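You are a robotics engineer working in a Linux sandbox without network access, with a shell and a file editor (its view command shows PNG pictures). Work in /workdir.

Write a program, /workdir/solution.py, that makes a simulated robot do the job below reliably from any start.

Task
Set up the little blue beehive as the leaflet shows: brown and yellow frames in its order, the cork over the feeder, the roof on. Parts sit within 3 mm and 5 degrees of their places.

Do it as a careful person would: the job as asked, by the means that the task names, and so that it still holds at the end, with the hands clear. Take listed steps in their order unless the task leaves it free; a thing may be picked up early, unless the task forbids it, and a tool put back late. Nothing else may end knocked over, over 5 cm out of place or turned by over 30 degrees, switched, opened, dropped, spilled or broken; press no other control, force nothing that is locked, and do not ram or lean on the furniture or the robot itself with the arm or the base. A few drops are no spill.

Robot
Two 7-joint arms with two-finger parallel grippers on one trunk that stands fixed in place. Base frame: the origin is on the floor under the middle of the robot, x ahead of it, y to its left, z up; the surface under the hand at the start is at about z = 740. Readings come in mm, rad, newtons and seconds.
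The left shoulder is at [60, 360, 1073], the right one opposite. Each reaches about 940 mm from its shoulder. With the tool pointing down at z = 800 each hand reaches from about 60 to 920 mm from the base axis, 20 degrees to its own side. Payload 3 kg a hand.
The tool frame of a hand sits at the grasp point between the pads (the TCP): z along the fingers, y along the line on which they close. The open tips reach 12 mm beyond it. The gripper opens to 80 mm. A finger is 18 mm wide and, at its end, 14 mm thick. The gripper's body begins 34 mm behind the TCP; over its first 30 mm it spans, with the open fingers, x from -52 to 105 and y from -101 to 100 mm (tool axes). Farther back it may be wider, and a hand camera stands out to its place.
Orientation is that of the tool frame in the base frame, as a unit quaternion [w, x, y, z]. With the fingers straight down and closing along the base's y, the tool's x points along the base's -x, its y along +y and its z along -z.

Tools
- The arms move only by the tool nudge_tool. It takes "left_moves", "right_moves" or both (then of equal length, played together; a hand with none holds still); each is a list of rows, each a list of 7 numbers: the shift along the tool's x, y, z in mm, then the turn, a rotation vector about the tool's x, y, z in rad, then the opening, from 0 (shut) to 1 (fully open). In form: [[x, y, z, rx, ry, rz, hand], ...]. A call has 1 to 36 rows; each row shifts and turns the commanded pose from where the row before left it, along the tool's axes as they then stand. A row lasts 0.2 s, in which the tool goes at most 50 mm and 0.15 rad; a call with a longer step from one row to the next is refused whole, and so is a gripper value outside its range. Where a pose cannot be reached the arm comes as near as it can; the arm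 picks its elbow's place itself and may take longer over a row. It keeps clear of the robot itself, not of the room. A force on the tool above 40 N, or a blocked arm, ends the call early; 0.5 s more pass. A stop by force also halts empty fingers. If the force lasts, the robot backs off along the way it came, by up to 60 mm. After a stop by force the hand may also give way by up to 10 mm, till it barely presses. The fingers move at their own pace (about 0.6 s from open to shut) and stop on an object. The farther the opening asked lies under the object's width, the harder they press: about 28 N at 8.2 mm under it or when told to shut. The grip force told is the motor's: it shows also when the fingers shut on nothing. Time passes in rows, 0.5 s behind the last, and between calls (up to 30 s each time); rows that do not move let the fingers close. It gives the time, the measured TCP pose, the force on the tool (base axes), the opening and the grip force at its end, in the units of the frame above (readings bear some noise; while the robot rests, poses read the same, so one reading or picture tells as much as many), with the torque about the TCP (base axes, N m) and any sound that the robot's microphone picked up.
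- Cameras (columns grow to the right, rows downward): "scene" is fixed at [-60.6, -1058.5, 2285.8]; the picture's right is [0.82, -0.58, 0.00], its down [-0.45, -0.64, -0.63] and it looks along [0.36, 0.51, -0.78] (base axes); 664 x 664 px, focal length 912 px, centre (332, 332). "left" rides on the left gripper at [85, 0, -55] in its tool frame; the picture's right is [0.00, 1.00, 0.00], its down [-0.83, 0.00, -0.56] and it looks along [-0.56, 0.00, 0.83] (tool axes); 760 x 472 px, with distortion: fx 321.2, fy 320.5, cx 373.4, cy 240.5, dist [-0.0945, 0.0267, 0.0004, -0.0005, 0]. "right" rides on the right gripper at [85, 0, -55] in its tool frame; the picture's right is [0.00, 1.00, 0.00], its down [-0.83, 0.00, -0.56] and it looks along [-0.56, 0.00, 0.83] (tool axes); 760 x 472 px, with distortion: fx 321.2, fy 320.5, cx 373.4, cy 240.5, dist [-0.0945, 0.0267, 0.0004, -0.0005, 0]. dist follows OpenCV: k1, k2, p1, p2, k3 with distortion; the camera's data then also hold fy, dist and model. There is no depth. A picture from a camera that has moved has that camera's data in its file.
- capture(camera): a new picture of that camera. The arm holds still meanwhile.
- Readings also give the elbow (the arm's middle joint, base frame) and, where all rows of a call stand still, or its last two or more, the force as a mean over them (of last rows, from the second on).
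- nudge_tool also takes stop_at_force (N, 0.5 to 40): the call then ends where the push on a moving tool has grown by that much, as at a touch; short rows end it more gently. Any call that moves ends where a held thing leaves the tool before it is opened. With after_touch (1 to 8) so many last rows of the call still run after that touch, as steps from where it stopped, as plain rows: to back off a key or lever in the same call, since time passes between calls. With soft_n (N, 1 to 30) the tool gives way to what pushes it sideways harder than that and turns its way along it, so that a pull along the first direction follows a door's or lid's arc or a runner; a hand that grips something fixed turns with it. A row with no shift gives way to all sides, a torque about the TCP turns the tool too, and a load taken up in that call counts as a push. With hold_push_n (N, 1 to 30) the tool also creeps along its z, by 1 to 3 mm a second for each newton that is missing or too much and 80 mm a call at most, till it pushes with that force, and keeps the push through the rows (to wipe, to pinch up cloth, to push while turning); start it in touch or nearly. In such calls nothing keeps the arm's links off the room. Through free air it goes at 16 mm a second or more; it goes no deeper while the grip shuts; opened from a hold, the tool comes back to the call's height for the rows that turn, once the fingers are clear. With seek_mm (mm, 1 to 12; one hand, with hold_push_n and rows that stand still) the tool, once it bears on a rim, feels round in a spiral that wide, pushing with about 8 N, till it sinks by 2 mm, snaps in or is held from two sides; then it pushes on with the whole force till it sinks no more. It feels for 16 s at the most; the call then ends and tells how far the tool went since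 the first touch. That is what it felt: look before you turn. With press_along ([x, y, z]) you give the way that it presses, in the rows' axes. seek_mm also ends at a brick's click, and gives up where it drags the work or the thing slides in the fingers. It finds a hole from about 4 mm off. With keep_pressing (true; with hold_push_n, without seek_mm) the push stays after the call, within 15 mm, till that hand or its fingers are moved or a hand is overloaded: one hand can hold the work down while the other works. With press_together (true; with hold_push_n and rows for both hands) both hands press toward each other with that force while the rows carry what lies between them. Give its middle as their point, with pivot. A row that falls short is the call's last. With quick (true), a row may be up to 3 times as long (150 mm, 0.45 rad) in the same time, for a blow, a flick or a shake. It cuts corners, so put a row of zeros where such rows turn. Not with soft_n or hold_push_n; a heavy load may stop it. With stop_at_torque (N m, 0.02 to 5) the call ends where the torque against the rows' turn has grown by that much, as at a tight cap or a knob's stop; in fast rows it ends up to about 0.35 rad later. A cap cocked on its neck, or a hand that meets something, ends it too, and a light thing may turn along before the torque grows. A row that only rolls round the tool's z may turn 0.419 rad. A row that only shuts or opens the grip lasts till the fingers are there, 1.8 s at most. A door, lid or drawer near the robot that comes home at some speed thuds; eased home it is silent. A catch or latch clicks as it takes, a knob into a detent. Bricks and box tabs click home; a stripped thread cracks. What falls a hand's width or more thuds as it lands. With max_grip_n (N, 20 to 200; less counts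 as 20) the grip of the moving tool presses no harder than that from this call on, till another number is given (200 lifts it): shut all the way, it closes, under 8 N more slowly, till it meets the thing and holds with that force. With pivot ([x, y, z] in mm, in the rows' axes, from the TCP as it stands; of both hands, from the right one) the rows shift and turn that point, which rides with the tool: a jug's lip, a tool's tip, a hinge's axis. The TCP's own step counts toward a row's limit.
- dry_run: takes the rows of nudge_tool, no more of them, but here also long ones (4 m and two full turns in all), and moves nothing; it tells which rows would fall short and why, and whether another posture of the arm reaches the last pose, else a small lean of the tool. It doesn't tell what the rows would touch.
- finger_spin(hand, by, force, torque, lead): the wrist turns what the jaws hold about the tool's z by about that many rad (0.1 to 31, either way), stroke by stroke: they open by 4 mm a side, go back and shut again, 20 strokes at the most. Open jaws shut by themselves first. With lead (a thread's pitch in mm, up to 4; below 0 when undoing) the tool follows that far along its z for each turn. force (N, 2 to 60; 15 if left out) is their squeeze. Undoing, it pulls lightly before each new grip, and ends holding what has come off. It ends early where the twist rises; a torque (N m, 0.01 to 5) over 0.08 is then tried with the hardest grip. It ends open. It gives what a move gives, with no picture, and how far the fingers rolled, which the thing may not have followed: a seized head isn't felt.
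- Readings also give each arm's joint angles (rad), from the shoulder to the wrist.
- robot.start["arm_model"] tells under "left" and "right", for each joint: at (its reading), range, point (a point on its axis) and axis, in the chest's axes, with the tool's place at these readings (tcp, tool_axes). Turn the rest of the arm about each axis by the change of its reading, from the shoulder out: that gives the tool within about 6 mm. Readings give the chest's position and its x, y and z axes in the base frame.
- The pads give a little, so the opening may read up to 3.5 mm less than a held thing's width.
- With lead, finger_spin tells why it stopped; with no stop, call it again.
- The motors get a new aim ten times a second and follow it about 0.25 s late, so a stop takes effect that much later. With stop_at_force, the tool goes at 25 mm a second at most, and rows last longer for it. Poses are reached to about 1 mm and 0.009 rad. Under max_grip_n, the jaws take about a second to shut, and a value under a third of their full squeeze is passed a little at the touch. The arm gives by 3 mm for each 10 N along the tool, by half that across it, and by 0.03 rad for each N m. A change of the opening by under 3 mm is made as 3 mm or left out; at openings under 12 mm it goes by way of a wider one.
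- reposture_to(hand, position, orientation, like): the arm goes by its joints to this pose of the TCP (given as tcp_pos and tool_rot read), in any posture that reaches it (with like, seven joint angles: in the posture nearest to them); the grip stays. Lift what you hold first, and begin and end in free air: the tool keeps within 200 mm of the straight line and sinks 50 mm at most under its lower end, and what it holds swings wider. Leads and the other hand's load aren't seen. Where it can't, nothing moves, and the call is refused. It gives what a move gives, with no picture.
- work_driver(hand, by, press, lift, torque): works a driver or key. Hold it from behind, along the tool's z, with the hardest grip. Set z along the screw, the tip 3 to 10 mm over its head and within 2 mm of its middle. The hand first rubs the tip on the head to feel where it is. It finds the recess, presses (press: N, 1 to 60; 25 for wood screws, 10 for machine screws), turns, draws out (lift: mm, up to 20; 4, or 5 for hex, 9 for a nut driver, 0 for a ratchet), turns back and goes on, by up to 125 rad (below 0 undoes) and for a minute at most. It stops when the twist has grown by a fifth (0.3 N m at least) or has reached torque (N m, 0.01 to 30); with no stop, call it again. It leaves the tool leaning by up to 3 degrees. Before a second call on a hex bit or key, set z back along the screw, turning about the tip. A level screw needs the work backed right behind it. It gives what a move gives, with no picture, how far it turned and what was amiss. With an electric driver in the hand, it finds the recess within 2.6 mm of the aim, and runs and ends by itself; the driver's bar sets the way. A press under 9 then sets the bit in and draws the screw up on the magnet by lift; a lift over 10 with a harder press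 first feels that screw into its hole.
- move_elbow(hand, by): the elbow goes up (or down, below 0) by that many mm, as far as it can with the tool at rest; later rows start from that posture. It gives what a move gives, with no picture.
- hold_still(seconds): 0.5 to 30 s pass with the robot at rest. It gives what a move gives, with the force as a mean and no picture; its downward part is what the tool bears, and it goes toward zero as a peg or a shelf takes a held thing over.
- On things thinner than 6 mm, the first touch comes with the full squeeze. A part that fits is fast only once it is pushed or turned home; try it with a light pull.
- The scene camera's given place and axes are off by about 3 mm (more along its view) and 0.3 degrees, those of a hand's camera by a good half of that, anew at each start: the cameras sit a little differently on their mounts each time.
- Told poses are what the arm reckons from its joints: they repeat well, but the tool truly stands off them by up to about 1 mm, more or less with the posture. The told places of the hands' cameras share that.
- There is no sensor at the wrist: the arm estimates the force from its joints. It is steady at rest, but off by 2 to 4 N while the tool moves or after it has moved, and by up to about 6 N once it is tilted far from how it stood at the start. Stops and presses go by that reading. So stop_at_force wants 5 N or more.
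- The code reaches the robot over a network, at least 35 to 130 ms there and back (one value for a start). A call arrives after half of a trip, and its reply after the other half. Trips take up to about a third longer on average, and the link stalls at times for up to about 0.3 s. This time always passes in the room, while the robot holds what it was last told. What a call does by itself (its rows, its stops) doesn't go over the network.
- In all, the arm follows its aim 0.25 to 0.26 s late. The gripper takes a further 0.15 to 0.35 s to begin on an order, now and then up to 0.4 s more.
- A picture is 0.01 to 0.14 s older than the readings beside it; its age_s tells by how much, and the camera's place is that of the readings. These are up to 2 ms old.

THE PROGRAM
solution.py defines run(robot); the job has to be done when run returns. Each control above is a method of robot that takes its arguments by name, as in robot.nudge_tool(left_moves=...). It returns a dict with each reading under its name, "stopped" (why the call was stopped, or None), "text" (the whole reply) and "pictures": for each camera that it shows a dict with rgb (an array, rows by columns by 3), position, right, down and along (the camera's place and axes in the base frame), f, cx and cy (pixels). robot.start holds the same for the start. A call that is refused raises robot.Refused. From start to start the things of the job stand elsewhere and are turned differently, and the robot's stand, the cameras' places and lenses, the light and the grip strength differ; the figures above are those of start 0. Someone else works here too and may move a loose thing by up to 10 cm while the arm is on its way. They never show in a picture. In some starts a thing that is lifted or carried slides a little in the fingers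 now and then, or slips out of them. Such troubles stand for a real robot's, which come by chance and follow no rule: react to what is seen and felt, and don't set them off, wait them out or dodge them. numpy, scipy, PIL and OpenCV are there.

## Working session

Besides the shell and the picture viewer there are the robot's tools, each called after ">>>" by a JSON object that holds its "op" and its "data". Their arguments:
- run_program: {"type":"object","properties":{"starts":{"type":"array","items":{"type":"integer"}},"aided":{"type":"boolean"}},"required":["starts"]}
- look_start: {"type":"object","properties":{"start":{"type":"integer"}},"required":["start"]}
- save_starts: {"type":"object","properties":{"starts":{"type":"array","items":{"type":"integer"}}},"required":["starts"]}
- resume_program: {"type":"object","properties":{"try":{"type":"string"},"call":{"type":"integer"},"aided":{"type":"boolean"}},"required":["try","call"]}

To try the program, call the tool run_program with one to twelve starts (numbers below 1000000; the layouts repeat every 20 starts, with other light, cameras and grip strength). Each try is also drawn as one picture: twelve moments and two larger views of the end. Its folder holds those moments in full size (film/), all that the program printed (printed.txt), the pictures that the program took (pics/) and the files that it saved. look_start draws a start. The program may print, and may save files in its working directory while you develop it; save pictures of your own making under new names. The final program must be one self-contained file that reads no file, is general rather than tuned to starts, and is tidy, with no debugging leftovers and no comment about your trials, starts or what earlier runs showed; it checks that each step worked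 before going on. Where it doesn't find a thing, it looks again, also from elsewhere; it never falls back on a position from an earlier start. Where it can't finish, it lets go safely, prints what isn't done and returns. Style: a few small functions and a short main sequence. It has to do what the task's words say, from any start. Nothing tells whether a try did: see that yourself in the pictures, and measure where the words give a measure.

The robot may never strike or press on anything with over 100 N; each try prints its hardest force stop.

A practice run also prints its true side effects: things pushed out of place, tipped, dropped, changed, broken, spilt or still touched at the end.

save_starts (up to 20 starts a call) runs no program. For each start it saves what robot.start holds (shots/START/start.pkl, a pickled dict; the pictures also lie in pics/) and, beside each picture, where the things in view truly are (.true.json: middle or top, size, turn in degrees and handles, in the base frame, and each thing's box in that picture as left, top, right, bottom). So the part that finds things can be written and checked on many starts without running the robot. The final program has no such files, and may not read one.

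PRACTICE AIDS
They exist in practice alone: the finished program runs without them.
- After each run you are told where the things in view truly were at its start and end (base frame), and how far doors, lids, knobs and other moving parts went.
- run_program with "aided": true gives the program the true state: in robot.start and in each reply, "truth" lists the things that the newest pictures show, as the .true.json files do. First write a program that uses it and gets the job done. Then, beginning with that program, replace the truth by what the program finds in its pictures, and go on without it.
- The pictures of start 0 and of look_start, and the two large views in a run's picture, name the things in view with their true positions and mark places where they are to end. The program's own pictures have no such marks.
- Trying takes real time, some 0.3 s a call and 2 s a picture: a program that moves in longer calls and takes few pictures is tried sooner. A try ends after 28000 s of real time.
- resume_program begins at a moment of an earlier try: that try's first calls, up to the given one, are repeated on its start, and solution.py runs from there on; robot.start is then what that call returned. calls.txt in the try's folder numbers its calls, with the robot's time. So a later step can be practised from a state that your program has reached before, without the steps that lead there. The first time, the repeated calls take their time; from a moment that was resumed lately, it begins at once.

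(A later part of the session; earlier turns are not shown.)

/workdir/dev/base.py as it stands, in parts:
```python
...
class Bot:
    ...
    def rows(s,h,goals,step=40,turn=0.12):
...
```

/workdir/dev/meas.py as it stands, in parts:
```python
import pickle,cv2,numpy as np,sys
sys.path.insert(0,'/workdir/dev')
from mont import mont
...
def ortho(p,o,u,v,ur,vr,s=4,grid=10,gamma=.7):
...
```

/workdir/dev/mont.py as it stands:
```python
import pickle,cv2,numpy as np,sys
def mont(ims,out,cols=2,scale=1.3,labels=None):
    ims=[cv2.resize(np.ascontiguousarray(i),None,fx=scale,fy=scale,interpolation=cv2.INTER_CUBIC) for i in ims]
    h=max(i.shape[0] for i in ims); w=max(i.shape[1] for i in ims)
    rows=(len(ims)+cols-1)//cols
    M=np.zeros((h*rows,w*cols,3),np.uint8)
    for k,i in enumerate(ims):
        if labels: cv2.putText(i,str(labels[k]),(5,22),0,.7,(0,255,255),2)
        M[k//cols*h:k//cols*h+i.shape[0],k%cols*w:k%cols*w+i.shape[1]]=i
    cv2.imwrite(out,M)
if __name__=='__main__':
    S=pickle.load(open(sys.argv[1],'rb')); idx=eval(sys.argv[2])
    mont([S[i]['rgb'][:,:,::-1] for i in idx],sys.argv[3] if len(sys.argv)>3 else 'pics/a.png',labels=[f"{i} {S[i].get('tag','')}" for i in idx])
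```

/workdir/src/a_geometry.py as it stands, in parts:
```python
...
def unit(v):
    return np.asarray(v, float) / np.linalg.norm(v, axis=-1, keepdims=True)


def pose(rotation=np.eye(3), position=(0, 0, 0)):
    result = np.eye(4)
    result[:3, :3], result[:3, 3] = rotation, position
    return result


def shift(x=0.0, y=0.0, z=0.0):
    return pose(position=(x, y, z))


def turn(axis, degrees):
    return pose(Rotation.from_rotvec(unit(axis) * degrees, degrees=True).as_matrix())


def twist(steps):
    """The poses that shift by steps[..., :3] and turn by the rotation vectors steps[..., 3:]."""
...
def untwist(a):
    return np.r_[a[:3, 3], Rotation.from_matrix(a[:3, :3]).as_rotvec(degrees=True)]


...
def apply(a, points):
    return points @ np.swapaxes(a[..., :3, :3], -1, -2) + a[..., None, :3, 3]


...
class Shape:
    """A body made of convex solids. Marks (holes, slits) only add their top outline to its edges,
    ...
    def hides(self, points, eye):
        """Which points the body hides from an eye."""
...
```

View /workdir/pics/a.png

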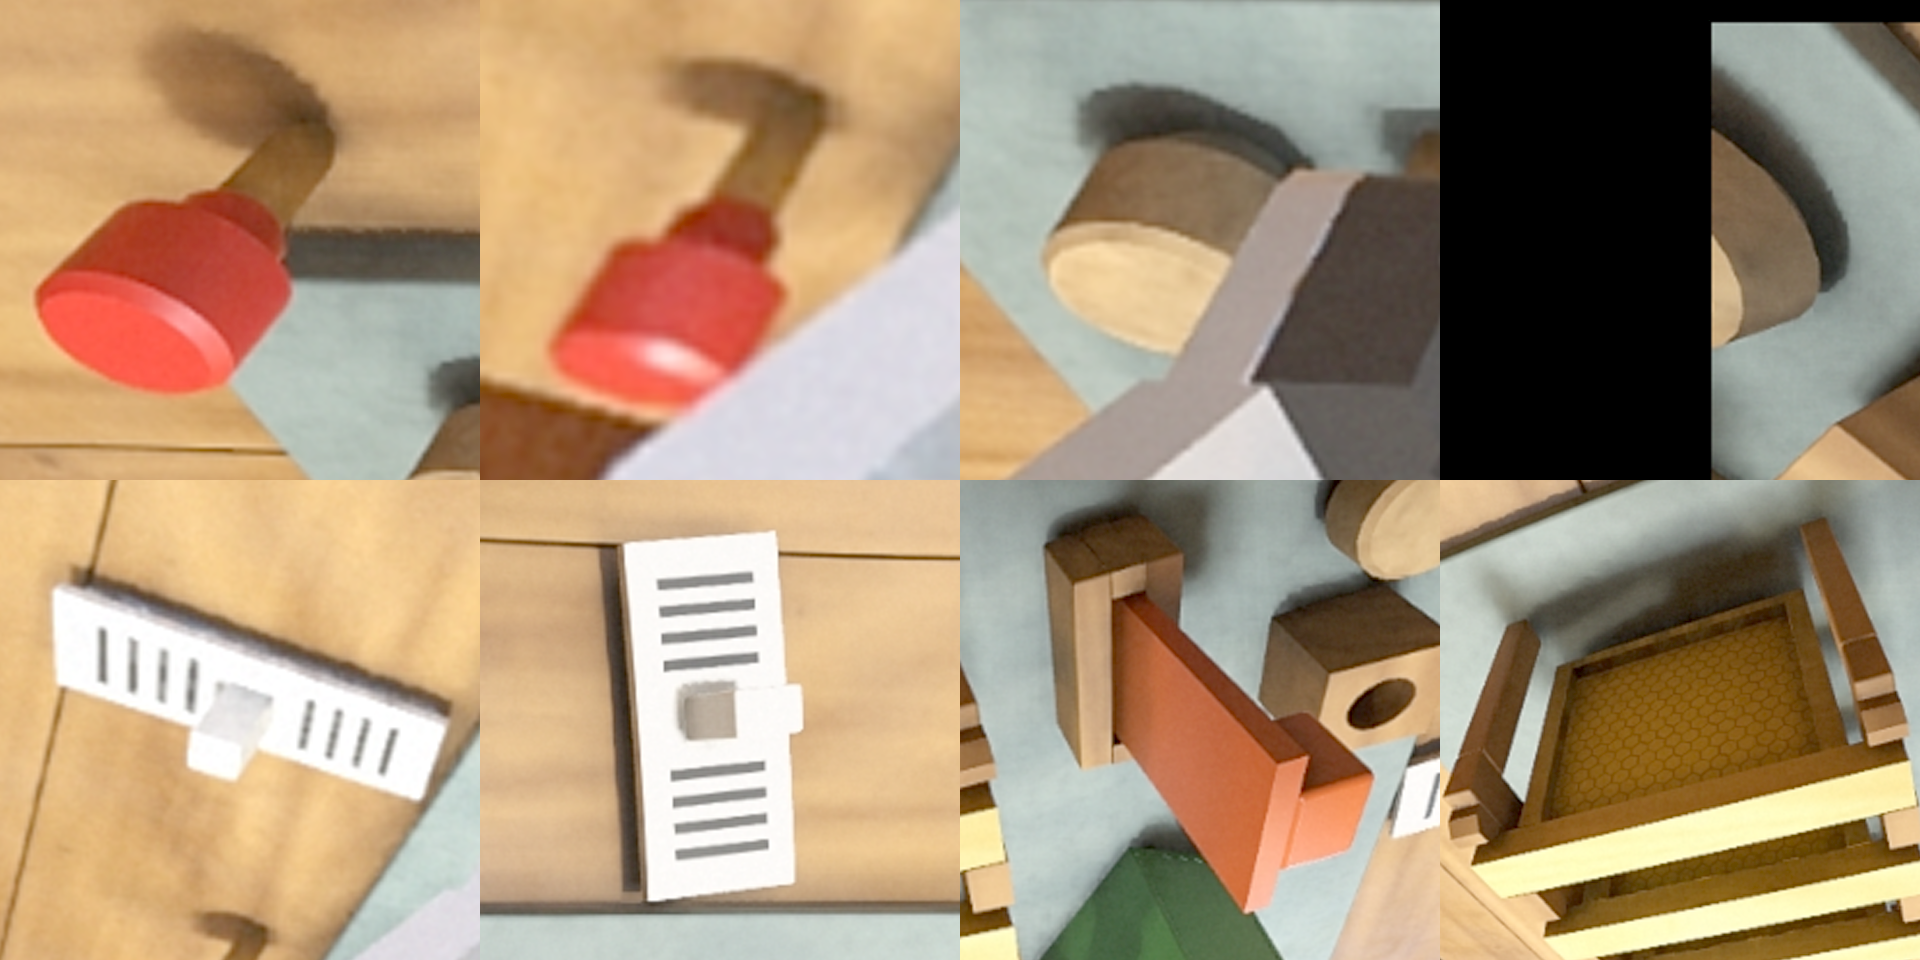

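```bash
cd /workdir; cat > src/c_vision.py <<'E'


# ---------------------------------------------------------------- seeing

def sample(image, pixels):
    """The values of an image at any array of pixels; 0 beyond its border."""
    flat = pixels.reshape(-1, 2).astype(np.float32)
    grid = np.resize(flat, (len(flat) // 1024 + 1, 1024, 2))
    values = cv2.remap(image, grid, None, cv2.INTER_LINEAR)
    return values.reshape(-1, *image.shape[2:])[:len(flat)].reshape(pixels.shape[:-1] + image.shape[2:])


class View:
    """One picture of a hand camera. Bodies are the (shape, pose) pairs that rode with the hand."""

    def __init__(self, picture, mount=np.eye(4), bodies=()):
        axes = Rotation.from_matrix(np.c_[picture["right"], picture["down"], picture["along"]])
        self.camera = pose(axes.as_matrix(), picture["position"]) @ mount
        self.focus = np.array([picture["f"], picture.get("fy", picture["f"])])
        self.centre = np.array([picture["cx"], picture["cy"]])
        self.lens = picture.get("dist", np.zeros(5))
        self.bodies = list(bodies)
        self.rgb = cv2.GaussianBlur(np.float32(picture["rgb"]), (0, 0), 0.8)
        light = np.log(self.rgb + 40)
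        self.slopes = [cv2.Sobel(light, -1, dx, 1 - dx, scale=1 / 8) for dx in (1, 0)]

    def project(self, points):
        local = (points - self.camera[:3, 3]) @ self.camera[:3, :3]
        flat = np.clip(local[..., :2] / np.maximum(local[..., 2:], 1), -2, 2)
        x, y = flat[..., 0], flat[..., 1]
        k1, k2, p1, p2, k3 = self.lens
        r = x * x + y * y
        gain = 1 + r * (k1 + r * (k2 + r * k3)) + 2 * p1 * y + 2 * p2 * x
        return np.stack([x * gain + p2 * r, y * gain + p1 * r], -1) * self.focus + self.centre

    def outline(self, points, directions):
        """The pixels of edge points and the picture's normals to their edges."""
        pixels = self.project(points)
        return pixels, unit((self.project(points + 0.5 * directions) - pixels)[..., ::-1] * (1, -1) + 1e-9)

    def visible(self, points, bodies):
        pixels = self.project(points)
        seen = ((pixels > 4) & (pixels < np.array(self.rgb.shape[1::-1]) - 5)).all(1)
        for shape, place in [*bodies, *self.bodies]:
            back = inv(place)
            seen[seen] = ~shape.hides(apply(back, points[seen]), (back @ self.camera)[:3, 3])
        return seen

    def edges_of(self, shape, place, others=()):
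        """The edge points of a shape that show in this view, and their directions (shape's axes)."""
        points, directions, first, second = shape.edges.transpose(1, 0, 2)
        sight = unit((inv(place) @ self.camera)[:3, 3] - points)
        sharp = (first * second).sum(1) < 0.5
        rim = (first * sight).sum(1) * (second * sight).sum(1) < 0
        keep = (sharp | rim) & (abs((directions * sight).sum(1)) < 0.97)
        keep[keep] = self.visible(apply(place, points[keep]), [(shape, place), *others])
        return points[keep], directions[keep]

    def contrast(self, pixels, normals):
        """How clearly, from 0 to 1, an edge with these normals runs through these pixels."""
        gx, gy = (sample(slope, pixels) for slope in self.slopes)
        nx, ny = normals[..., :1], normals[..., 1:]
        across = np.linalg.norm(gx * nx + gy * ny, axis=-1)
        along = np.linalg.norm(gx * ny - gy * nx, axis=-1)
        strength = np.maximum(across - 1.5 * along, 0)
        return strength / (strength + 0.04)

    def nearest_edges(self, pixels, normals, reach):
        """For each pixel, the offset along its normal to the likeliest edge, and that edge's contrast."""
        offsets = np.arange(-reach - 0.5, reach + 0.6, 0.5)
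        side = normals[:, None, ::-1] * (1.2, -1.2)
        line = pixels[:, None] + offsets[:, None] * normals[:, None]
        profile = sum(self.contrast(line + k * side, normals[:, None]) for k in (-1, 0, 1)) / 3
        before, here, after = profile[:, :-2], profile[:, 1:-1], profile[:, 2:]
        peaks = here * (here >= before) * (here > after)
        best = np.arange(len(pixels)), (peaks * np.exp(-(offsets[1:-1] / reach) ** 2)).argmax(1)
        fine = (after - before)[best] / np.maximum((2 * here - before - after)[best], 1e-6) / 4
        return offsets[1:-1][best[1]] + np.clip(fine, -0.25, 0.25), peaks[best]


def edge_equations(view, points, directions, motions, reach):
    """Weighted linear equations for how much of each small motion brings edge points onto the picture's edges."""
    pixels, normals = view.outline(points, directions)
    offsets, contrast = view.nearest_edges(pixels, normals, reach)
    rates = ((view.project(apply(motions, points)) - pixels) * normals).sum(-1).T / 0.01
    weights = contrast / np.sqrt(1 + (offsets / (0.25 * reach)) ** 2)
    return rates * weights[:, None], offsets * weights


NUDGES = twist(0.01 * np.eye(6))


def fit(shape, start, views, spread, others=(), reaches=(6, 6, 4, 4, 2.5, 2.5, 2, 2)):
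    """The pose near start at which a shape's edges lie on those of the views. Spread tells, for
    the three shifts and three turns along the shape's axes, how far off start may be."""
    place, stiffness = start, np.diag(1.5 / np.asarray(spread, float))
    for step, reach in enumerate(reaches):
        if step % 2 == 0:
            seen = [view.edges_of(shape, place, others) for view in views]
        equations = [edge_equations(view, apply(place, points), directions @ place[:3, :3].T,
                                    place @ NUDGES @ inv(place), reach)
                     for view, (points, directions) in zip(views, seen) if len(points)]
        rates, offsets = zip(*equations, (stiffness, stiffness @ untwist(inv(place) @ start)))
        place = place @ twist(np.linalg.lstsq(np.vstack(rates), np.hstack(offsets), rcond=None)[0])
    return place
E
cat > dev/lib.py <<'E'
import sys,glob,pickle,json
sys.path.insert(0,'/workdir/dev')
for f in sorted(glob.glob('/workdir/src/*.py')): exec(compile(open(f).read(),f,'exec'),globals())
from mont import mont
np.set_printoptions(suppress=True,precision=2,linewidth=160)
def overlay(view,items,size=640,others=(),pad=1.25,gamma=.75,focus=None):
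    px=[view.project(apply(p,view.edges_of(s,p,others)[0])) for s,p in items]
    allp=np.vstack(px) if focus is None else view.project(focus)
    if len(allp)<2: allp=np.array([[0,0],[760,472]])
    c=(allp.min(0)+allp.max(0))/2; k=size/(pad*np.ptp(allp,axis=0).max()+10)
    M=np.float32([[k,0,size/2-c[0]*k],[0,k,size/2-c[1]*k]])
    im=(255*(np.clip(cv2.warpAffine(view.rgb[:,:,::-1].copy(),M,(size,size),flags=cv2.INTER_CUBIC),0,255)/255)**gamma).astype(np.uint8)
    for q in np.vstack(px): cv2.circle(im,tuple(np.int32(((q-c)*k+size/2)*16)),20,(255,0,255),-1,cv2.LINE_AA,4)
    return im
def refine_planes(shape,obs,reach=2.5,free_pose=False):
    "obs: list of (view, place, others); prints the offset that each axis-aligned face wants"
    keys={}; rows=[]
    E=shape.edges
    for view,place,others in obs:
        P,D=view.edges_of(shape,place,others)
        if not len(P): continue
        idx=[np.argmin(abs(E[:,0]-p).sum(1)+abs(E[:,1]-d).sum(1)) for p,d in zip(P,D)]
        W=apply(place,P); px,n=view.outline(W,D@place[:3,:3].T); off,c=view.nearest_edges(px,n,reach)
        for j,i in enumerate(idx):
            r={}
            for nn in E[i,2:]:
                a=np.argmax(abs(nn))
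                if abs(nn[a])>.999: k=('xyz'[a],round(E[i,0,a],2)); v=np.eye(3)[a]
                elif abs(nn[2])<.01: k=('r',round(E[i,0,2]) if abs(E[i,1,2])<.5 else -1); v=nn
                else: continue
                r[keys.setdefault(k,len(keys))]=(view.project(W[j]+.1*place[:3,:3]@v)-px[j])@n[j]/.1
            rows.append((r,off[j],c[j]))
    A=np.zeros((len(rows),len(keys)))
    for i,(r,_,_) in enumerate(rows):
        for k,v in r.items(): A[i,k]=v
    b=np.array([r[1] for r in rows]); w0=np.array([r[2] for r in rows]); x=np.zeros(len(keys))
    for it in range(10):
        w=w0/np.sqrt(1+((A@x-b)/.5)**2); H=(A*w[:,None]).T@(A*w[:,None])+.05*np.eye(len(keys)); x=np.linalg.solve(H,(A*w[:,None]).T@(b*w))
    sd=np.sqrt(np.diag(np.linalg.inv(H)))
    for a in 'xyzr':
        l=[f"{k[1]:g}>{(k[1] if a!='r' else 0)+x[i]:.1f}{'?' if sd[i]>.5 else ''}" for k,i in sorted(keys.items()) if k[0]==a]
        if l: print('  ',a,' '.join(l))
def joint_mount(items,shots,mount=np.eye(4)):
    "items: list of [shape, place]; refines the places and the mount together"
    views=[View(s,np.eye(4),s.get('bodies',())) for s in shots]; told=[v.camera for v in views]
    for reach in (5,5,3,3,2,2,2,2):
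        n=len(items); A=[];b=[]
        for v,t in zip(views,told):
            v.camera=t@mount
            for k,(s,p) in enumerate(items):
                P,D=v.edges_of(s,p,[tuple(i) for j,i in enumerate(items) if j!=k])
                if not len(P): continue
                r,o=edge_equations(v,apply(p,P),D@p[:3,:3].T,np.vstack([p@NUDGES@inv(p),v.camera@inv(NUDGES)@inv(v.camera)]),reach)
                R=np.zeros((len(r),6*n+6)); R[:,6*k:6*k+6]=r[:,:6]; R[:,-6:]=r[:,6:]; A.append(R); b.append(o)
        A.append(np.eye(6*n+6)*.5); b.append(np.zeros(6*n+6))
        x=np.linalg.lstsq(np.vstack(A),np.hstack(b),rcond=None)[0]
        for k,i in enumerate(items): i[1]=i[1]@twist(x[6*k:6*k+6])
        mount=mount@twist(x[-6:])
    for v,t in zip(views,told): v.camera=t@mount
    return mount,views
E
cat > /tmp/a.py <<'E'
import sys; sys.path.insert(0,'dev')
from lib import *
S=pickle.load(open('runs/005_start7/shots.pkl','rb'))
FING=Shape([np.vstack([box(9.5,(0,15),(-7,12)),box(11,(0,27),(-42,-30))])*[1,s,1]+[0,40*s,0] for s in (1,-1)])
for s in S: s['bodies']=[(FING,s['tcp'])]
def both(b,ax): m=np.ones(3); m[ax]=-1; return [b,b*m]
HIVE=Shape([box(69,133,(0,16)),*both(box((60,69),133,(16,119)),0),*both(box(60,(119,133),(16,119)),1),*both(box((50.5,60),119,(16,105)),0),box(50.5,(-72,-67),(16,50)),box((-105,-69),60,(0,10)),*both(box((-79,-77),(20,34),(10,54)),1)],spacing=4)
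items=[[HIVE,shift(655,110,752)]]
m,V=joint_mount(items,S[:11]); print(untwist(m),untwist(items[0][1]))
refine_planes(HIVE,[(v,items[0][1],()) for v in V],3)
m2,V2=joint_mount([[HIVE,shift(655,110,752)]],[S[i] for i in (16,17,18,20,21,31)]); print(untwist(m2))
pickle.dump((m,m2),open('/tmp/m7.pkl','wb'))
mont([overlay(V[i],[tuple(items[0])],960,pad=1.02)[150:810] for i in (2,3,8,10)],'pics/a.png',2,1)
E
time python3 /tmp/a.py
```

```text
[ 1.08 -0.31 -0.21 -0.02 -0.32 -0.  ] [654.29 109.84 751.93  -0.05   0.26   0.08]
   x -105>-104.9 -79>-78.8 -77>-76.9 -69>-69.1 -60>-59.5 -50.5>-50.2 50.5>49.7 60>58.9 69>68.8
   y -133>-133.3 -119>-119.3 -72>-71.2 -67>-66.4 -60>-60.1 -34>-34.8 -20>-20.0 20>19.9 34>34.4 60>59.8 119>119.0 133>132.9
   z 0>-0.1 10>9.8 16>16.8 50>49.3 54>54.8 105>105.9 119>119.1
[ 5.01 -2.69 -3.35 -0.35 -0.77  0.13]
real	0m5.250s
user	0m6.174s
sys	0m0.460s
```

View /workdir/pics/a.png

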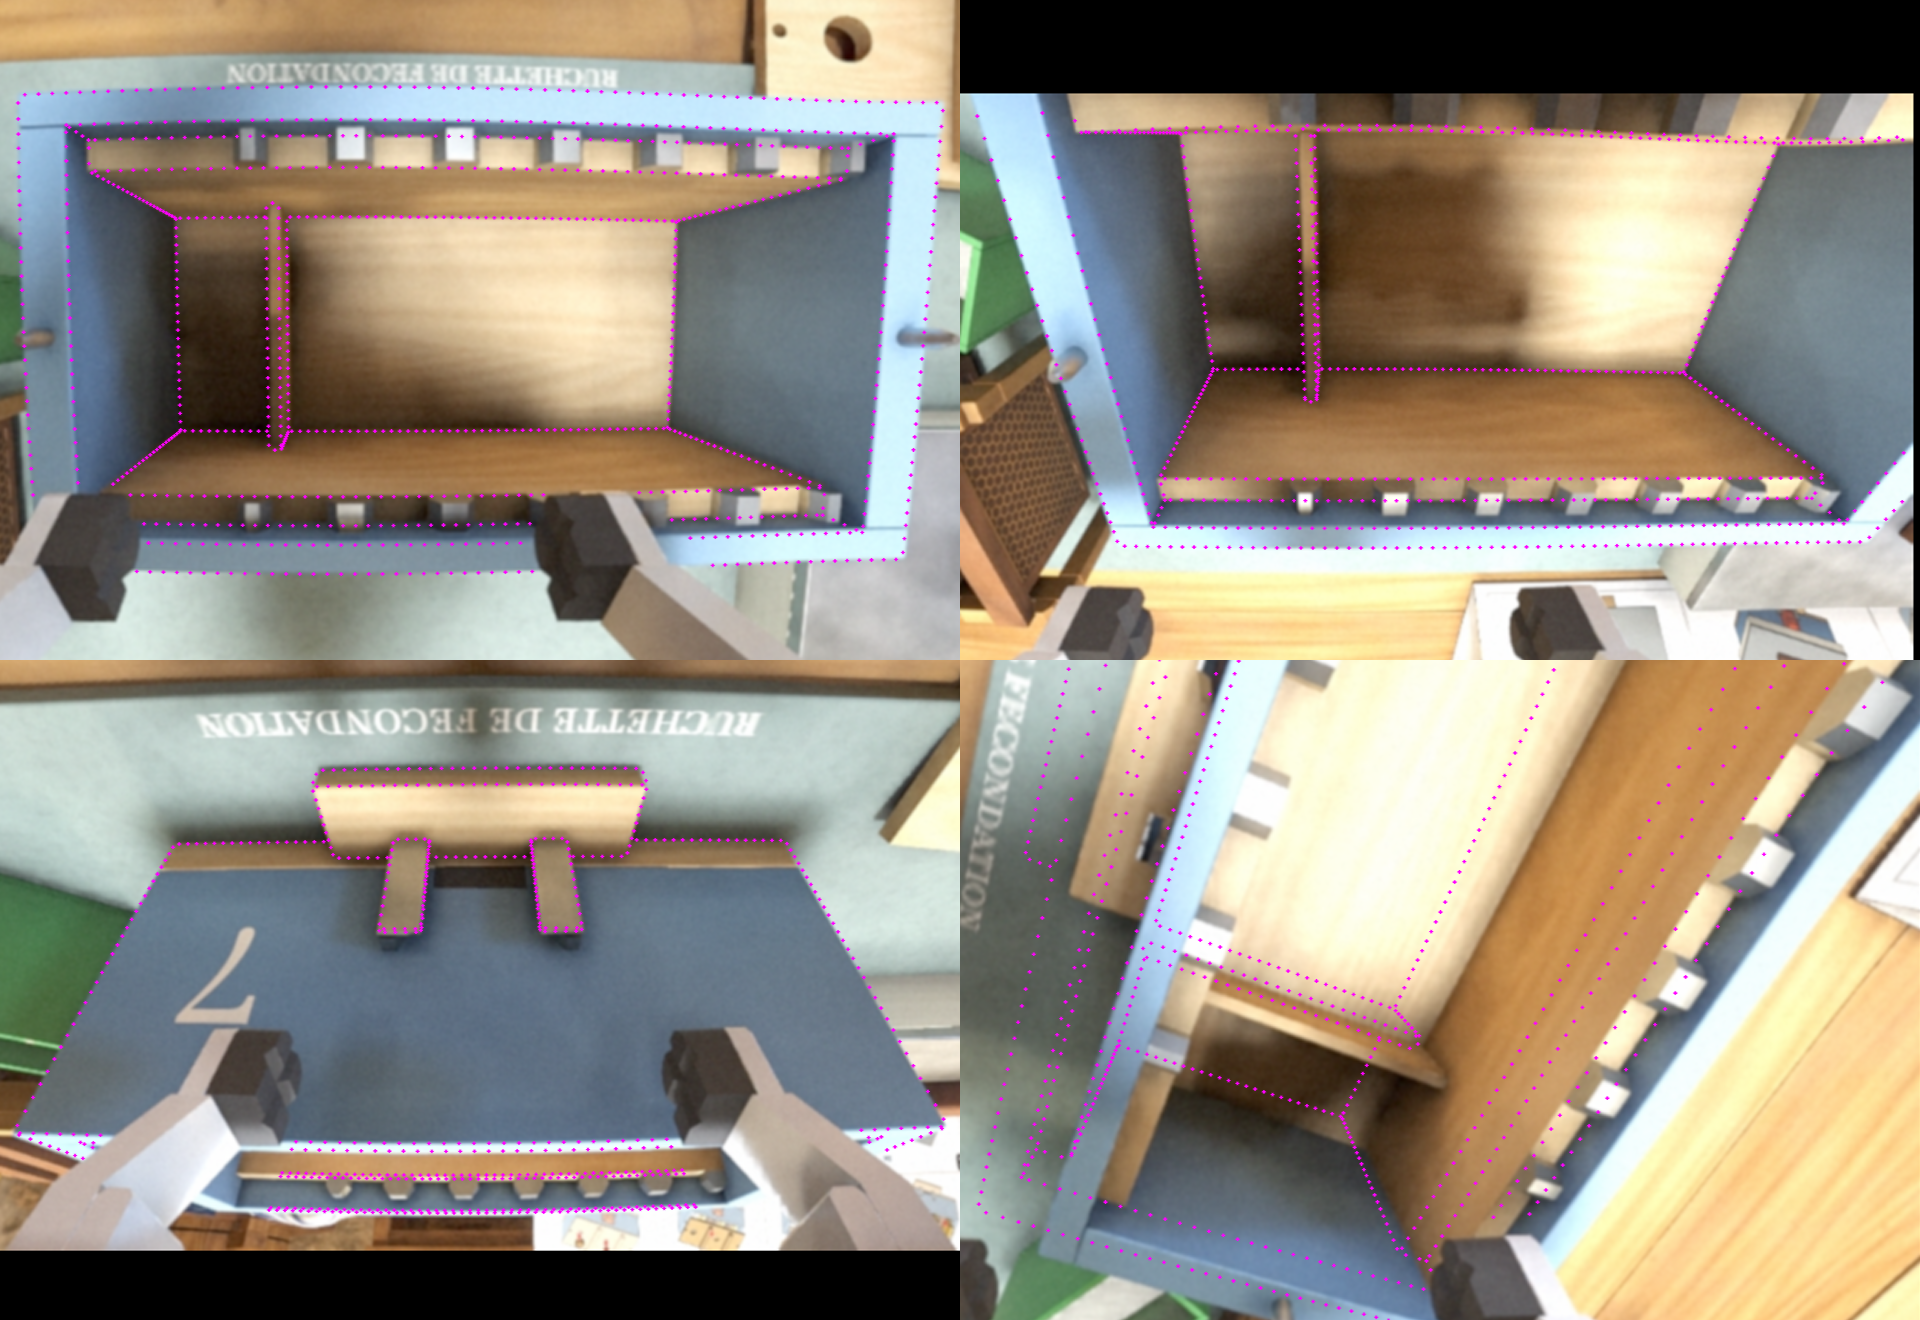

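```bash
cd /workdir; sed -n 1,24p runs/005_start7/printed.txt | cut -c1-130; python3 - <<'E'
import sys; sys.path.insert(0,'dev')
from lib import *
S=pickle.load(open('runs/005_start7/shots.pkl','rb'))
for i,s in enumerate(S):
    v=View(s); d=untwist(inv(s['tcp'])@v.camera); print(i,s['age_s'],d,end=' | ' if i%2==0 else '\n')
E
sed -n 20,32p runs/005_start7/calls.txt
```

```text
right at [ 449.6 -400.2 1100. ] err [-0.4 -0.2  0. ] 0.26 q [0.047, -0.508, -0.134, 2.498, -0.07, 1.148, -0.045]
left at [694.  115.9 978.2] err [-10.5   5.9   3.3] 1.59 q [0.264, 1.176, 0.176, 0.41, 0.04, 2.091, 0.386]
left at [692.8 180.1 929.6] err [-0.8  0.1  0.1] 0.17 q [0.14, 0.871, 0.162, 1.082, 0.016, 1.705, 0.276]
left at [693.7  66.7 929.1] err [ 0.1 26.7 -0.4] 0.16 q [0.318, 1.227, 0.201, 0.445, 0.024, 1.957, 0.438]
left at [693.   50.2 931.5] err [-0.7  0.2  0.4] 0.16 q [0.333, 0.627, 0.152, 1.534, -0.103, 0.988, 0.515]
left at [693.8 169.7 931.4] err [ 0.1 -0.3  0.3] 0.2 q [0.182, 0.496, 0.124, 1.749, -0.073, 0.904, 0.335]
left at [587.9 110.4 893.8] err [ 1.   0.4 -0.4] 0.41 q [0.229, 0.508, 0.197, 1.799, 0.04, 1.162, 0.398]
left at [605.7 110.4 880. ] err [0.2 0.4 2.4] 0.15 q [0.209, 0.728, 0.201, 1.48, 0.08, 1.482, 0.368]
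left at [604.9 110.6 996.4] err [-0.8  0.2 -3.6] 0.39 q [0.197, 0.588, 0.215, 1.403, 0.105, 1.691, 0.391]
left at [521.2 109.3 915. ] err [-0.1 -0.7  0.6] 0.16 q [0.318, 0.127, 0.18, 2.41, -0.236, 0.461, 0.7]
left at [542.1 110.4 874. ] err [-0.5  0.4  0.2] 0.41 q [0.375, 0.26, 0.079, 2.379, -0.476, 0.304, 0.894]
left at [559.7 119.1 876.8] err [-0.1  0.5 -0.1] 0.18 q [-0.04, 0.332, 0.468, 2.262, -0.218, 0.51, -0.284]
left at [ 560.5  118.5 1000.8] err [ 0.8 -0.6  0.8] 0.0 q [-0.103, 0.079, 0.548, 2.201, -0.003, 0.791, -0.429]
left at [638.4  15.3 925.6] err [-0.3 -0.  -0.8] 0.45 q [0.187, 0.672, 0.482, 1.527, -0.431, 1.189, -0.433]
left at [ 638.    14.8 1000.8] err [-0.4 -0.5  0.8] 0.34 q [0.182, 0.585, 0.503, 1.466, -0.38, 1.318, -0.469]
left at [591.2 415.1 922.3] err [-0.3  0.1  0.9] 0.26 q [-0.239, 0.499, 0.176, 1.735, -0.117, 1.511, -0.01]
left at [489.7 415.2 877.6] err [-0.4  0.2 -0.2] 0.49 q [-0.316, 0.037, 0.185, 2.618, -0.005, 0.492, -0.126]
left at [508.1 390.  877.3] err [ 0.3  0.2 -0.5] 0.33 q [-0.218, 0.073, 0.148, 2.573, -0.03, 0.496, 1.175]
left at [ 507.3  389.8 1000.4] err [-0.8 -0.2  0.4] 0.0 q [-0.208, -0.204, 0.141, 2.496, 0.033, 0.846, 1.127]
left at [785.6 426.5 964.9] err [-30.3  -3.5   3.1] 7.22 q [-0.138, 1.15, 0.171, 0.48, -0.155, 1.836, 0.066]
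left at [723.  429.4 904. ] err [ 0.6 -0.6  1.2] 0.27 q [-0.368, 0.501, 0.276, 1.897, -0.197, 0.593, 0.012]
left at [ 722.6  429.8 1099.8] err [-0.4  0.4 -0.2] 0.23 q [-0.393, 0.26, 0.316, 1.714, -0.077, 1.009, -0.063]
left at [ 450.   399.8 1099. ] err [ 0.  -0.2 -1. ] 0.43 q [-0.421, -0.527, 0.284, 2.501, 0.159, 1.148, -0.236]
right at [ 665.3 -117.6 1000.5] err [ 0.7 -1.6  0.5] 0.26 q [0.269, 0.768, 0.091, 1.072, 0.113, 1.792, 0.351]
0 0.03 [ 85.38  -0.73 -55.01 -26.95 -26.85  87.  ] | 1 0.036 [ 85.48  -0.65 -55.26 -26.99 -26.83  87.05]
2 0.043 [ 85.53  -0.41 -54.88 -26.89 -26.91  87.11] | 3 0.039 [ 85.4   -0.54 -55.5  -26.9  -26.88  87.1 ]
4 0.048 [ 85.41  -0.98 -55.13 -26.98 -26.74  87.09] | 5 0.048 [ 85.21  -0.94 -55.09 -26.9  -26.72  87.12]
6 0.034 [ 84.95  -0.97 -55.04 -26.9  -26.76  87.14] | 7 0.037 [ 85.67  -0.31 -54.98 -26.82 -26.84  87.14]
8 0.047 [ 85.18  -0.95 -55.33 -26.93 -26.77  87.16] | 9 0.023 [ 84.38  -0.75 -55.15 -26.84 -26.77  87.17]
10 0.019 [ 84.11  -0.7  -55.19 -26.78 -26.75  87.15] | 11 0.018 [ 85.53  -0.48 -55.   -26.84 -26.72  87.07]
12 0.037 [ 85.23  -0.73 -55.29 -26.97 -26.82  87.19] | 13 0.023 [ 85.82   0.15 -54.88 -26.82 -26.86  87.16]
14 0.035 [ 85.41  -1.   -55.16 -26.9  -26.74  87.02] | 15 0.045 [ 85.52  -0.57 -55.35 -26.88 -26.81  87.15]
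16 0.036 [ 85.03  -0.59 -54.48 -26.83 -26.82  87.04] | 17 0.038 [ 85.33  -0.55 -54.61 -26.84 -26.81  87.14]
18 0.037 [ 86.17  -0.33 -54.49 -26.76 -26.9   87.06] | 19 0.045 [ 84.83  -1.08 -54.22 -26.9  -26.73  87.  ]
20 0.038 [ 85.05  -0.73 -54.38 -26.92 -26.77  87.14] | 21 0.023 [ 86.3   -0.42 -54.58 -26.84 -26.91  87.1 ]
22 0.048 [ 84.67  -1.11 -54.45 -26.9  -26.88  87.11] | 23 0.04 [ 85.43  -0.6  -54.62 -26.92 -26.83  87.11]
24 0.049 [ 85.9   -0.78 -54.4  -26.81 -26.84  87.11] | 25 0.038 [ 84.86  -0.73 -54.33 -26.94 -26.87  87.14]
26 0.04 [ 85.33  -0.85 -54.46 -26.86 -26.88  87.06] | 27 0.049 [ 85.45  -0.43 -54.83 -26.89 -26.89  87.03]
28 0.024 [ 84.68  -0.9  -54.46 -26.87 -26.78  87.04] | 29 0.033 [ 84.94  -0.57 -54.48 -26.8  -26.87  87.09]
30 0.031 [ 85.95  -0.04 -54.35 -26.8  -26.95  87.08] | 31 0.03 [ 85.17  -0.65 -54.64 -26.88 -26.87  87.08]
32 0.043 [ 85.21  -1.15 -54.9  -26.81 -26.8   87.17] | 33 0.042 [ 86.05   0.01 -54.5  -26.74 -26.9   87.19]
20 17.3 s capture
21 19.6 s nudge_tool
22 19.6 s capture
23 21.1 s nudge_tool
24 22.5 s nudge_tool
25 22.5 s capture
26 23.5 s nudge_tool
27 26.6 s nudge_tool
28 26.6 s capture
29 28.2 s nudge_tool
30 28.2 s capture
31 31.0 s nudge_tool
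32 31.1 s capture
```

```bash
cd /workdir; python3 - <<'E'
import sys; sys.path.insert(0,'dev')
from lib import *
S=pickle.load(open('runs/005_start7/shots.pkl','rb'))
for i,s in enumerate(S):
    print(i,[(t['centre'],t['yaw']) for t in s['truth'] if t['name']=='hive body'],end='; ')
E
```

```text
0 [([637.0, 110.0, 818.0], -90.0)]; 1 [([637.0, 110.0, 818.0], -90.0)]; 2 [([637.0, 110.0, 818.0], -90.0)]; 3 [([637.0, 110.0, 818.0], -90.0)]; 4 [([637.0, 110.0, 818.0], -90.0)]; 5 [([637.0, 110.0, 818.0], -90.0)]; 6 [([637.0, 110.0, 818.0], -90.0)]; 7 [([637.0, 110.0, 818.0], -90.0)]; 8 [([637.0, 110.0, 818.0], -90.0)]; 9 [([658.0, 99.0, 818.0], -91.0)]; 10 [([658.0, 99.0, 818.0], -91.0)]; 11 [([658.0, 99.0, 818.0], -91.0)]; 12 [([658.0, 99.0, 818.0], -91.0)]; 13 [([658.0, 99.0, 818.0], -91.0)]; 14 [([658.0, 99.0, 818.0], -91.0)]; 15 [([658.0, 99.0, 818.0], -91.0)]; 16 [([658.0, 99.0, 818.0], -91.0)]; 17 [([658.0, 99.0, 818.0], -91.0)]; 18 [([658.0, 99.0, 818.0], -91.0)]; 19 [([658.0, 99.0, 818.0], -91.0)]; 20 [([658.0, 99.0, 818.0], -91.0)]; 21 [([658.0, 99.0, 818.0], -91.0)]; 22 [([658.0, 99.0, 818.0], -91.0)]; 23 [([658.0, 99.0, 818.0], -91.0)]; 24 [([658.0, 99.0, 818.0], -91.0)]; 25 [([658.0, 99.0, 818.0], -91.0)]; 26 [([658.0, 99.0, 818.0], -91.0)]; 27 [([658.0, 99.0, 818.0], -91.0)]; 28 [([658.0, 99.0, 818.0], -91.0)]; 29 []; 30 []; 31 [([658.0, 99.0, 818.0], -91.0)]; 32 [([658.0, 99.0, 818.0], -91.0)]; 33 []; 
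```

```bash
cd /workdir
cat > /tmp/a.py <<'E'
import sys; sys.path.insert(0,'dev')
from lib import *
from meas import ortho
S=pickle.load(open('runs/005_start7/shots.pkl','rb'))
FING=Shape([np.vstack([box(9.5,(0,15),(-7,12)),box(11,(0,27),(-42,-30))])*[1,s,1]+[0,40*s,0] for s in (1,-1)])
for s in S: s['bodies']=[(FING,s['tcp'])]
def both(b,ax): m=np.ones(3); m[ax]=-1; return [b,b*m]
HIVE=Shape([box(69,133,(0,16)),*both(box((59,69),133,(16,119)),0),*both(box(59,(119,133),(16,119)),1),*both(box((50,59),119,(16,106)),0),box(50,(-71,-67),(16,50)),box((-105,-69),60,(0,10)),*both(box((-79,-77),(20,34.5),(10,55)),1)],spacing=4)
items=[[HIVE,shift(655,110,752)]]
m,V=joint_mount(items,S[:9]); H=items[0][1]; print(untwist(m),untwist(H))
refine_planes(HIVE,[(v,H,()) for v in V],3)
def told(v,s): return dict(s,position=v.camera[:3,3]+0,right=v.camera[:3,0],down=v.camera[:3,1],along=v.camera[:3,2],cx=s['cx']+.5,cy=s['cy']+.5)
ims=[ortho(told(V[1],S[1]),apply(H,np.array([[0,0,106.]]))[0],H[:3,1],H[:3,0],(-125,125),(-64,-44),s=7.5),
 ortho(told(V[2],S[2]),apply(H,np.array([[0,0,106.]]))[0],H[:3,1],H[:3,0],(-125,125),(-64,-44),s=7.5),
 ortho(told(V[3],S[3]),apply(H,np.array([[50,0,0.]]))[0],H[:3,1],H[:3,2],(-125,125),(95,125),s=7.5),
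 ortho(told(V[7],S[7]),apply(H,np.array([[50,0,0.]]))[0],H[:3,1],H[:3,2],(-125,125),(95,125),s=7.5)]
cv2.imwrite('pics/b.png',np.vstack(ims))
def T(c,yaw,tilt=np.eye(4),mid=(0,0,0)): return shift(*c)@turn(Z,yaw)@tilt@shift(*-np.array(mid))
FEEDER=Shape([*both(box(48,(19,22),(0,74)),1),*both(box((45,48),19,(0,74)),0),box(45,19,(0,40))])
LID=Shape([box(48,22,(4,7)),box(6,8,(7,26))],marks=[box((s*x-1.5,s*x+1.5),14,(6,7)) for s in (1,-1) for x in (14.5,22,29.5,37)],blanks=[box(44,18,(0,4))])
GATE=Shape([box(3,25,(0,92)),box((-20,-3),13,(62,90))])
PLUG=Shape([rod((13,30),(13,44),(11,46)),rod((7.5,22),(7.5,30)),rod((5,0),(5,22))])
CORK=Shape([rod((17,8),(17,22),(15,24)),rod((11,0),(11,8))])
FRAME=Shape([box(58,8,(82,91)),*both(box((42,47),6,(0,82)),0),box(42,6,(0,5)),box(42,1.5,(5,82))])
HOLD=Shape([box(10,30,(0,20))]); BLOCK=Shape([box(15,15,(0,34))],marks=[rod((8,30),(8,34))])
R=S[16:]
it=[[HIVE,T([676,98.7,752],-1)],[FEEDER,T([629,-116,752],240)],[LID,T([467,-153,740],7)],[GATE,T([624,-275,797],0,turn(Y,-4),(-8.5,0,46))],[PLUG,T([496,-319,740],0)],[CORK,T([559,-297,752],0)]]+[[FRAME,T([745,-105-40*k,758],0)] for k in range(6)]
m2,W=joint_mount(it,R); print(untwist(m2))
for k,n in enumerate(['hive','feeder','lid','gate','plug','cork']):
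    print(n,untwist(it[k][1])); refine_planes(it[k][0],[(v,it[k][1],[tuple(i) for j,i in enumerate(it) if j!=k]) for v in W],3.5)
print('frame',[untwist(i[1]) for i in it[6:]]); refine_planes(FRAME,[(v,it[k][1],[tuple(i) for j,i in enumerate(it) if j!=k]) for v in W[-3:] for k in range(6,12)],3)
CROWN=Shape([box(69,133,(0,8)),box(63,(-35,-21),(8,30)),box(63,(68,82),(8,30))],marks=[rod((r,0),(r,8),y=y) for r,y in ((4,-126),(4,126),(12,-95),(8.5,22))],spacing=4)
ROOF=Shape([box(80.5,144.5,(0,44)),box(10,50,(44,64))],spacing=4)
U=[View(s,m,s['bodies']) for s in S[11:16]]
C=fit(CROWN,T([517,415,767],-5,turn(Y,-8),(0,0,15)),U[:3],[9]*6); print('crown',untwist(C)); refine_planes(CROWN,[(v,C,()) for v in U[:3]],5)
F=T([782,430,752],0); print('roof'); refine_planes(ROOF,[(v,F,()) for v in U],5)
mont([overlay(W[1],[tuple(it[1])],480),overlay(W[4],[tuple(it[2])],480),overlay(W[17],[tuple(it[3])],480),overlay(W[4],[tuple(it[4])],480),overlay(W[17],[tuple(it[5])],480),overlay(W[17],[tuple(it[11])],480),overlay(U[1],[(CROWN,C)],480,pad=1.05),overlay(U[4],[(ROOF,F)],480,pad=1.05)],'pics/a.png',4,1)
pickle.dump(([told(v,s) for v,s in zip(W,R)],[told(v,s) for v,s in zip(U,S[11:16])],C),open('/tmp/cal7.pkl','wb'))
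E
time python3 /tmp/a.py
```

```text
[-2.62 -0.69 -0.1  -0.18 -0.21  0.05] [654.6  106.53 752.22   0.01  -0.05   0.04]
   x -105>-104.8 -79>-78.8 -77>-77.1 -69>-68.8 -59>-59.1 -50>-49.9 50>49.9 59>59.0 69>69.0
   y -133>-133.2 -119>-119.1 -71>-71.1 -67>-66.2 -60>-60.1 -34.5>-34.8 -20>-20.0 20>19.8 34.5>34.4 60>59.8 119>119.0 133>132.8
   z 0>-0.4 10>9.9 16>16.4 50>48.8 55>55.3 106>105.7 119>119.0
[ 0.52  1.59  2.37  0.18 -0.13 -0.13]
hive [675.42  99.79 751.72   0.15   0.09  -1.08]
   x -105>-105.0 -79>-79.6 -77>-79.3 -69>-68.9 -59>-59.2 -50>-50.0 50>49.9 59>59.2 69>68.4
   y -133>-133.2 -119>-118.7 -60>-60.1 -34.5>-34.1 -20>-19.7 20>19.7 34.5>34.2? 60>60.5? 119>117.7? 133>131.2?
   z 0>-0.2 10>10.1 16>16.3? 55>57.1 106>105.8 119>119.1
feeder [ 628.66 -115.86  751.09   -0.07    0.12 -119.47]
   x -48>-47.9 -45>-45.0 45>45.1 48>48.0
   y -22>-21.9 -19>-19.1 19>19.0 22>21.9
   z 0>1.6 40>41.1 74>74.0
lid [ 466.97 -153.    740.79    1.54    0.61    6.96]
   x -48>-48.6 -38.5>-37.9 -35.5>-35.2 -31>-30.8 -28>-28.0 -23.5>-23.6 -20.5>-20.8 -16>-16.5 -13>-13.7 -6>-6.4 6>5.3 13>12.9 16>15.6 20.5>20.1 23.5>22.8 28>27.3 31>30.0 35.5>34.6 38.5>37.2 48>47.8
   y -22>-22.1 -14>-14.1 -8>-8.5 8>9.1 14>14.2 22>21.7
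   z 4>6.2 7>7.8 26>24.6
gate [ 635.56 -274.97  751.71   -0.03   -3.98    0.06]
   x -20>-19.7 -3>-3.1 3>2.9
   y -25>-25.0 -13>-12.8 13>12.9 25>24.9
   z 0>-0.0 62>62.9? 90>90.8 92>91.8
plug [ 495.87 -319.1   739.19   -0.17    0.      1.19]
   z 0>-0.7? 22>22.1? 30>30.1 46>45.9
   r -1>-0.1 0>-0.5 22>-0.2 30>-0.1 44>0.0
cork [ 559.1  -296.94  751.29    0.3    -1.03    2.65]
   z 0>2.6? 8>7.8 24>24.1
   r -1>-0.0 0>1.3? 8>-0.1 22>0.0
frame [array([ 745.76, -104.96,  756.74,   -0.05,   -0.12,   -0.02]), array([ 745.83, -144.47,  756.84,    0.36,   -0.21,   -0.14]), array([ 745.4 , -185.1 ,  757.02,   -0.06,   -0.16,   -0.23]), array([ 745.57, -224.39,  757.2 ,    0.39,   -0.3 ,   -0.06]), array([ 745.08, -265.13,  757.37,   -0.07,   -0.2 ,    0.02]), array([ 745.89, -305.05,  757.06,   -0.01,   -0.29,    0.17])]
   x -58>-58.5 -47>-46.7 -42>-40.7 42>44.3 47>44.8 58>57.2
   y -8>-8.2 -6>-6.7 -1.5>1.0 1.5>0.6 6>6.4 8>8.2
   z 0>1.8 5>3.0 82>81.4 91>91.0
crown [518.22 412.17 752.34  -0.36  -8.65  -5.39]
   x -69>-69.3 -63>-62.2 63>62.7 69>69.0
   y -133>-133.2 -35>-35.9 -21>-20.9 68>68.8 82>81.8? 133>133.0
   z 0>6.6? 8>7.8 30>27.5
   r 8>-0.4
roof
   x -80.5>-81.0 -10>-9.9 10>9.8 80.5>79.6
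   y -144.5>-147.3 -50>-52.7 50>49.8? 144.5>140.5
   z 0>-0.5 44>43.4 64>62.8
real	0m22.010s
user	0m23.883s
sys	0m0.774s
```

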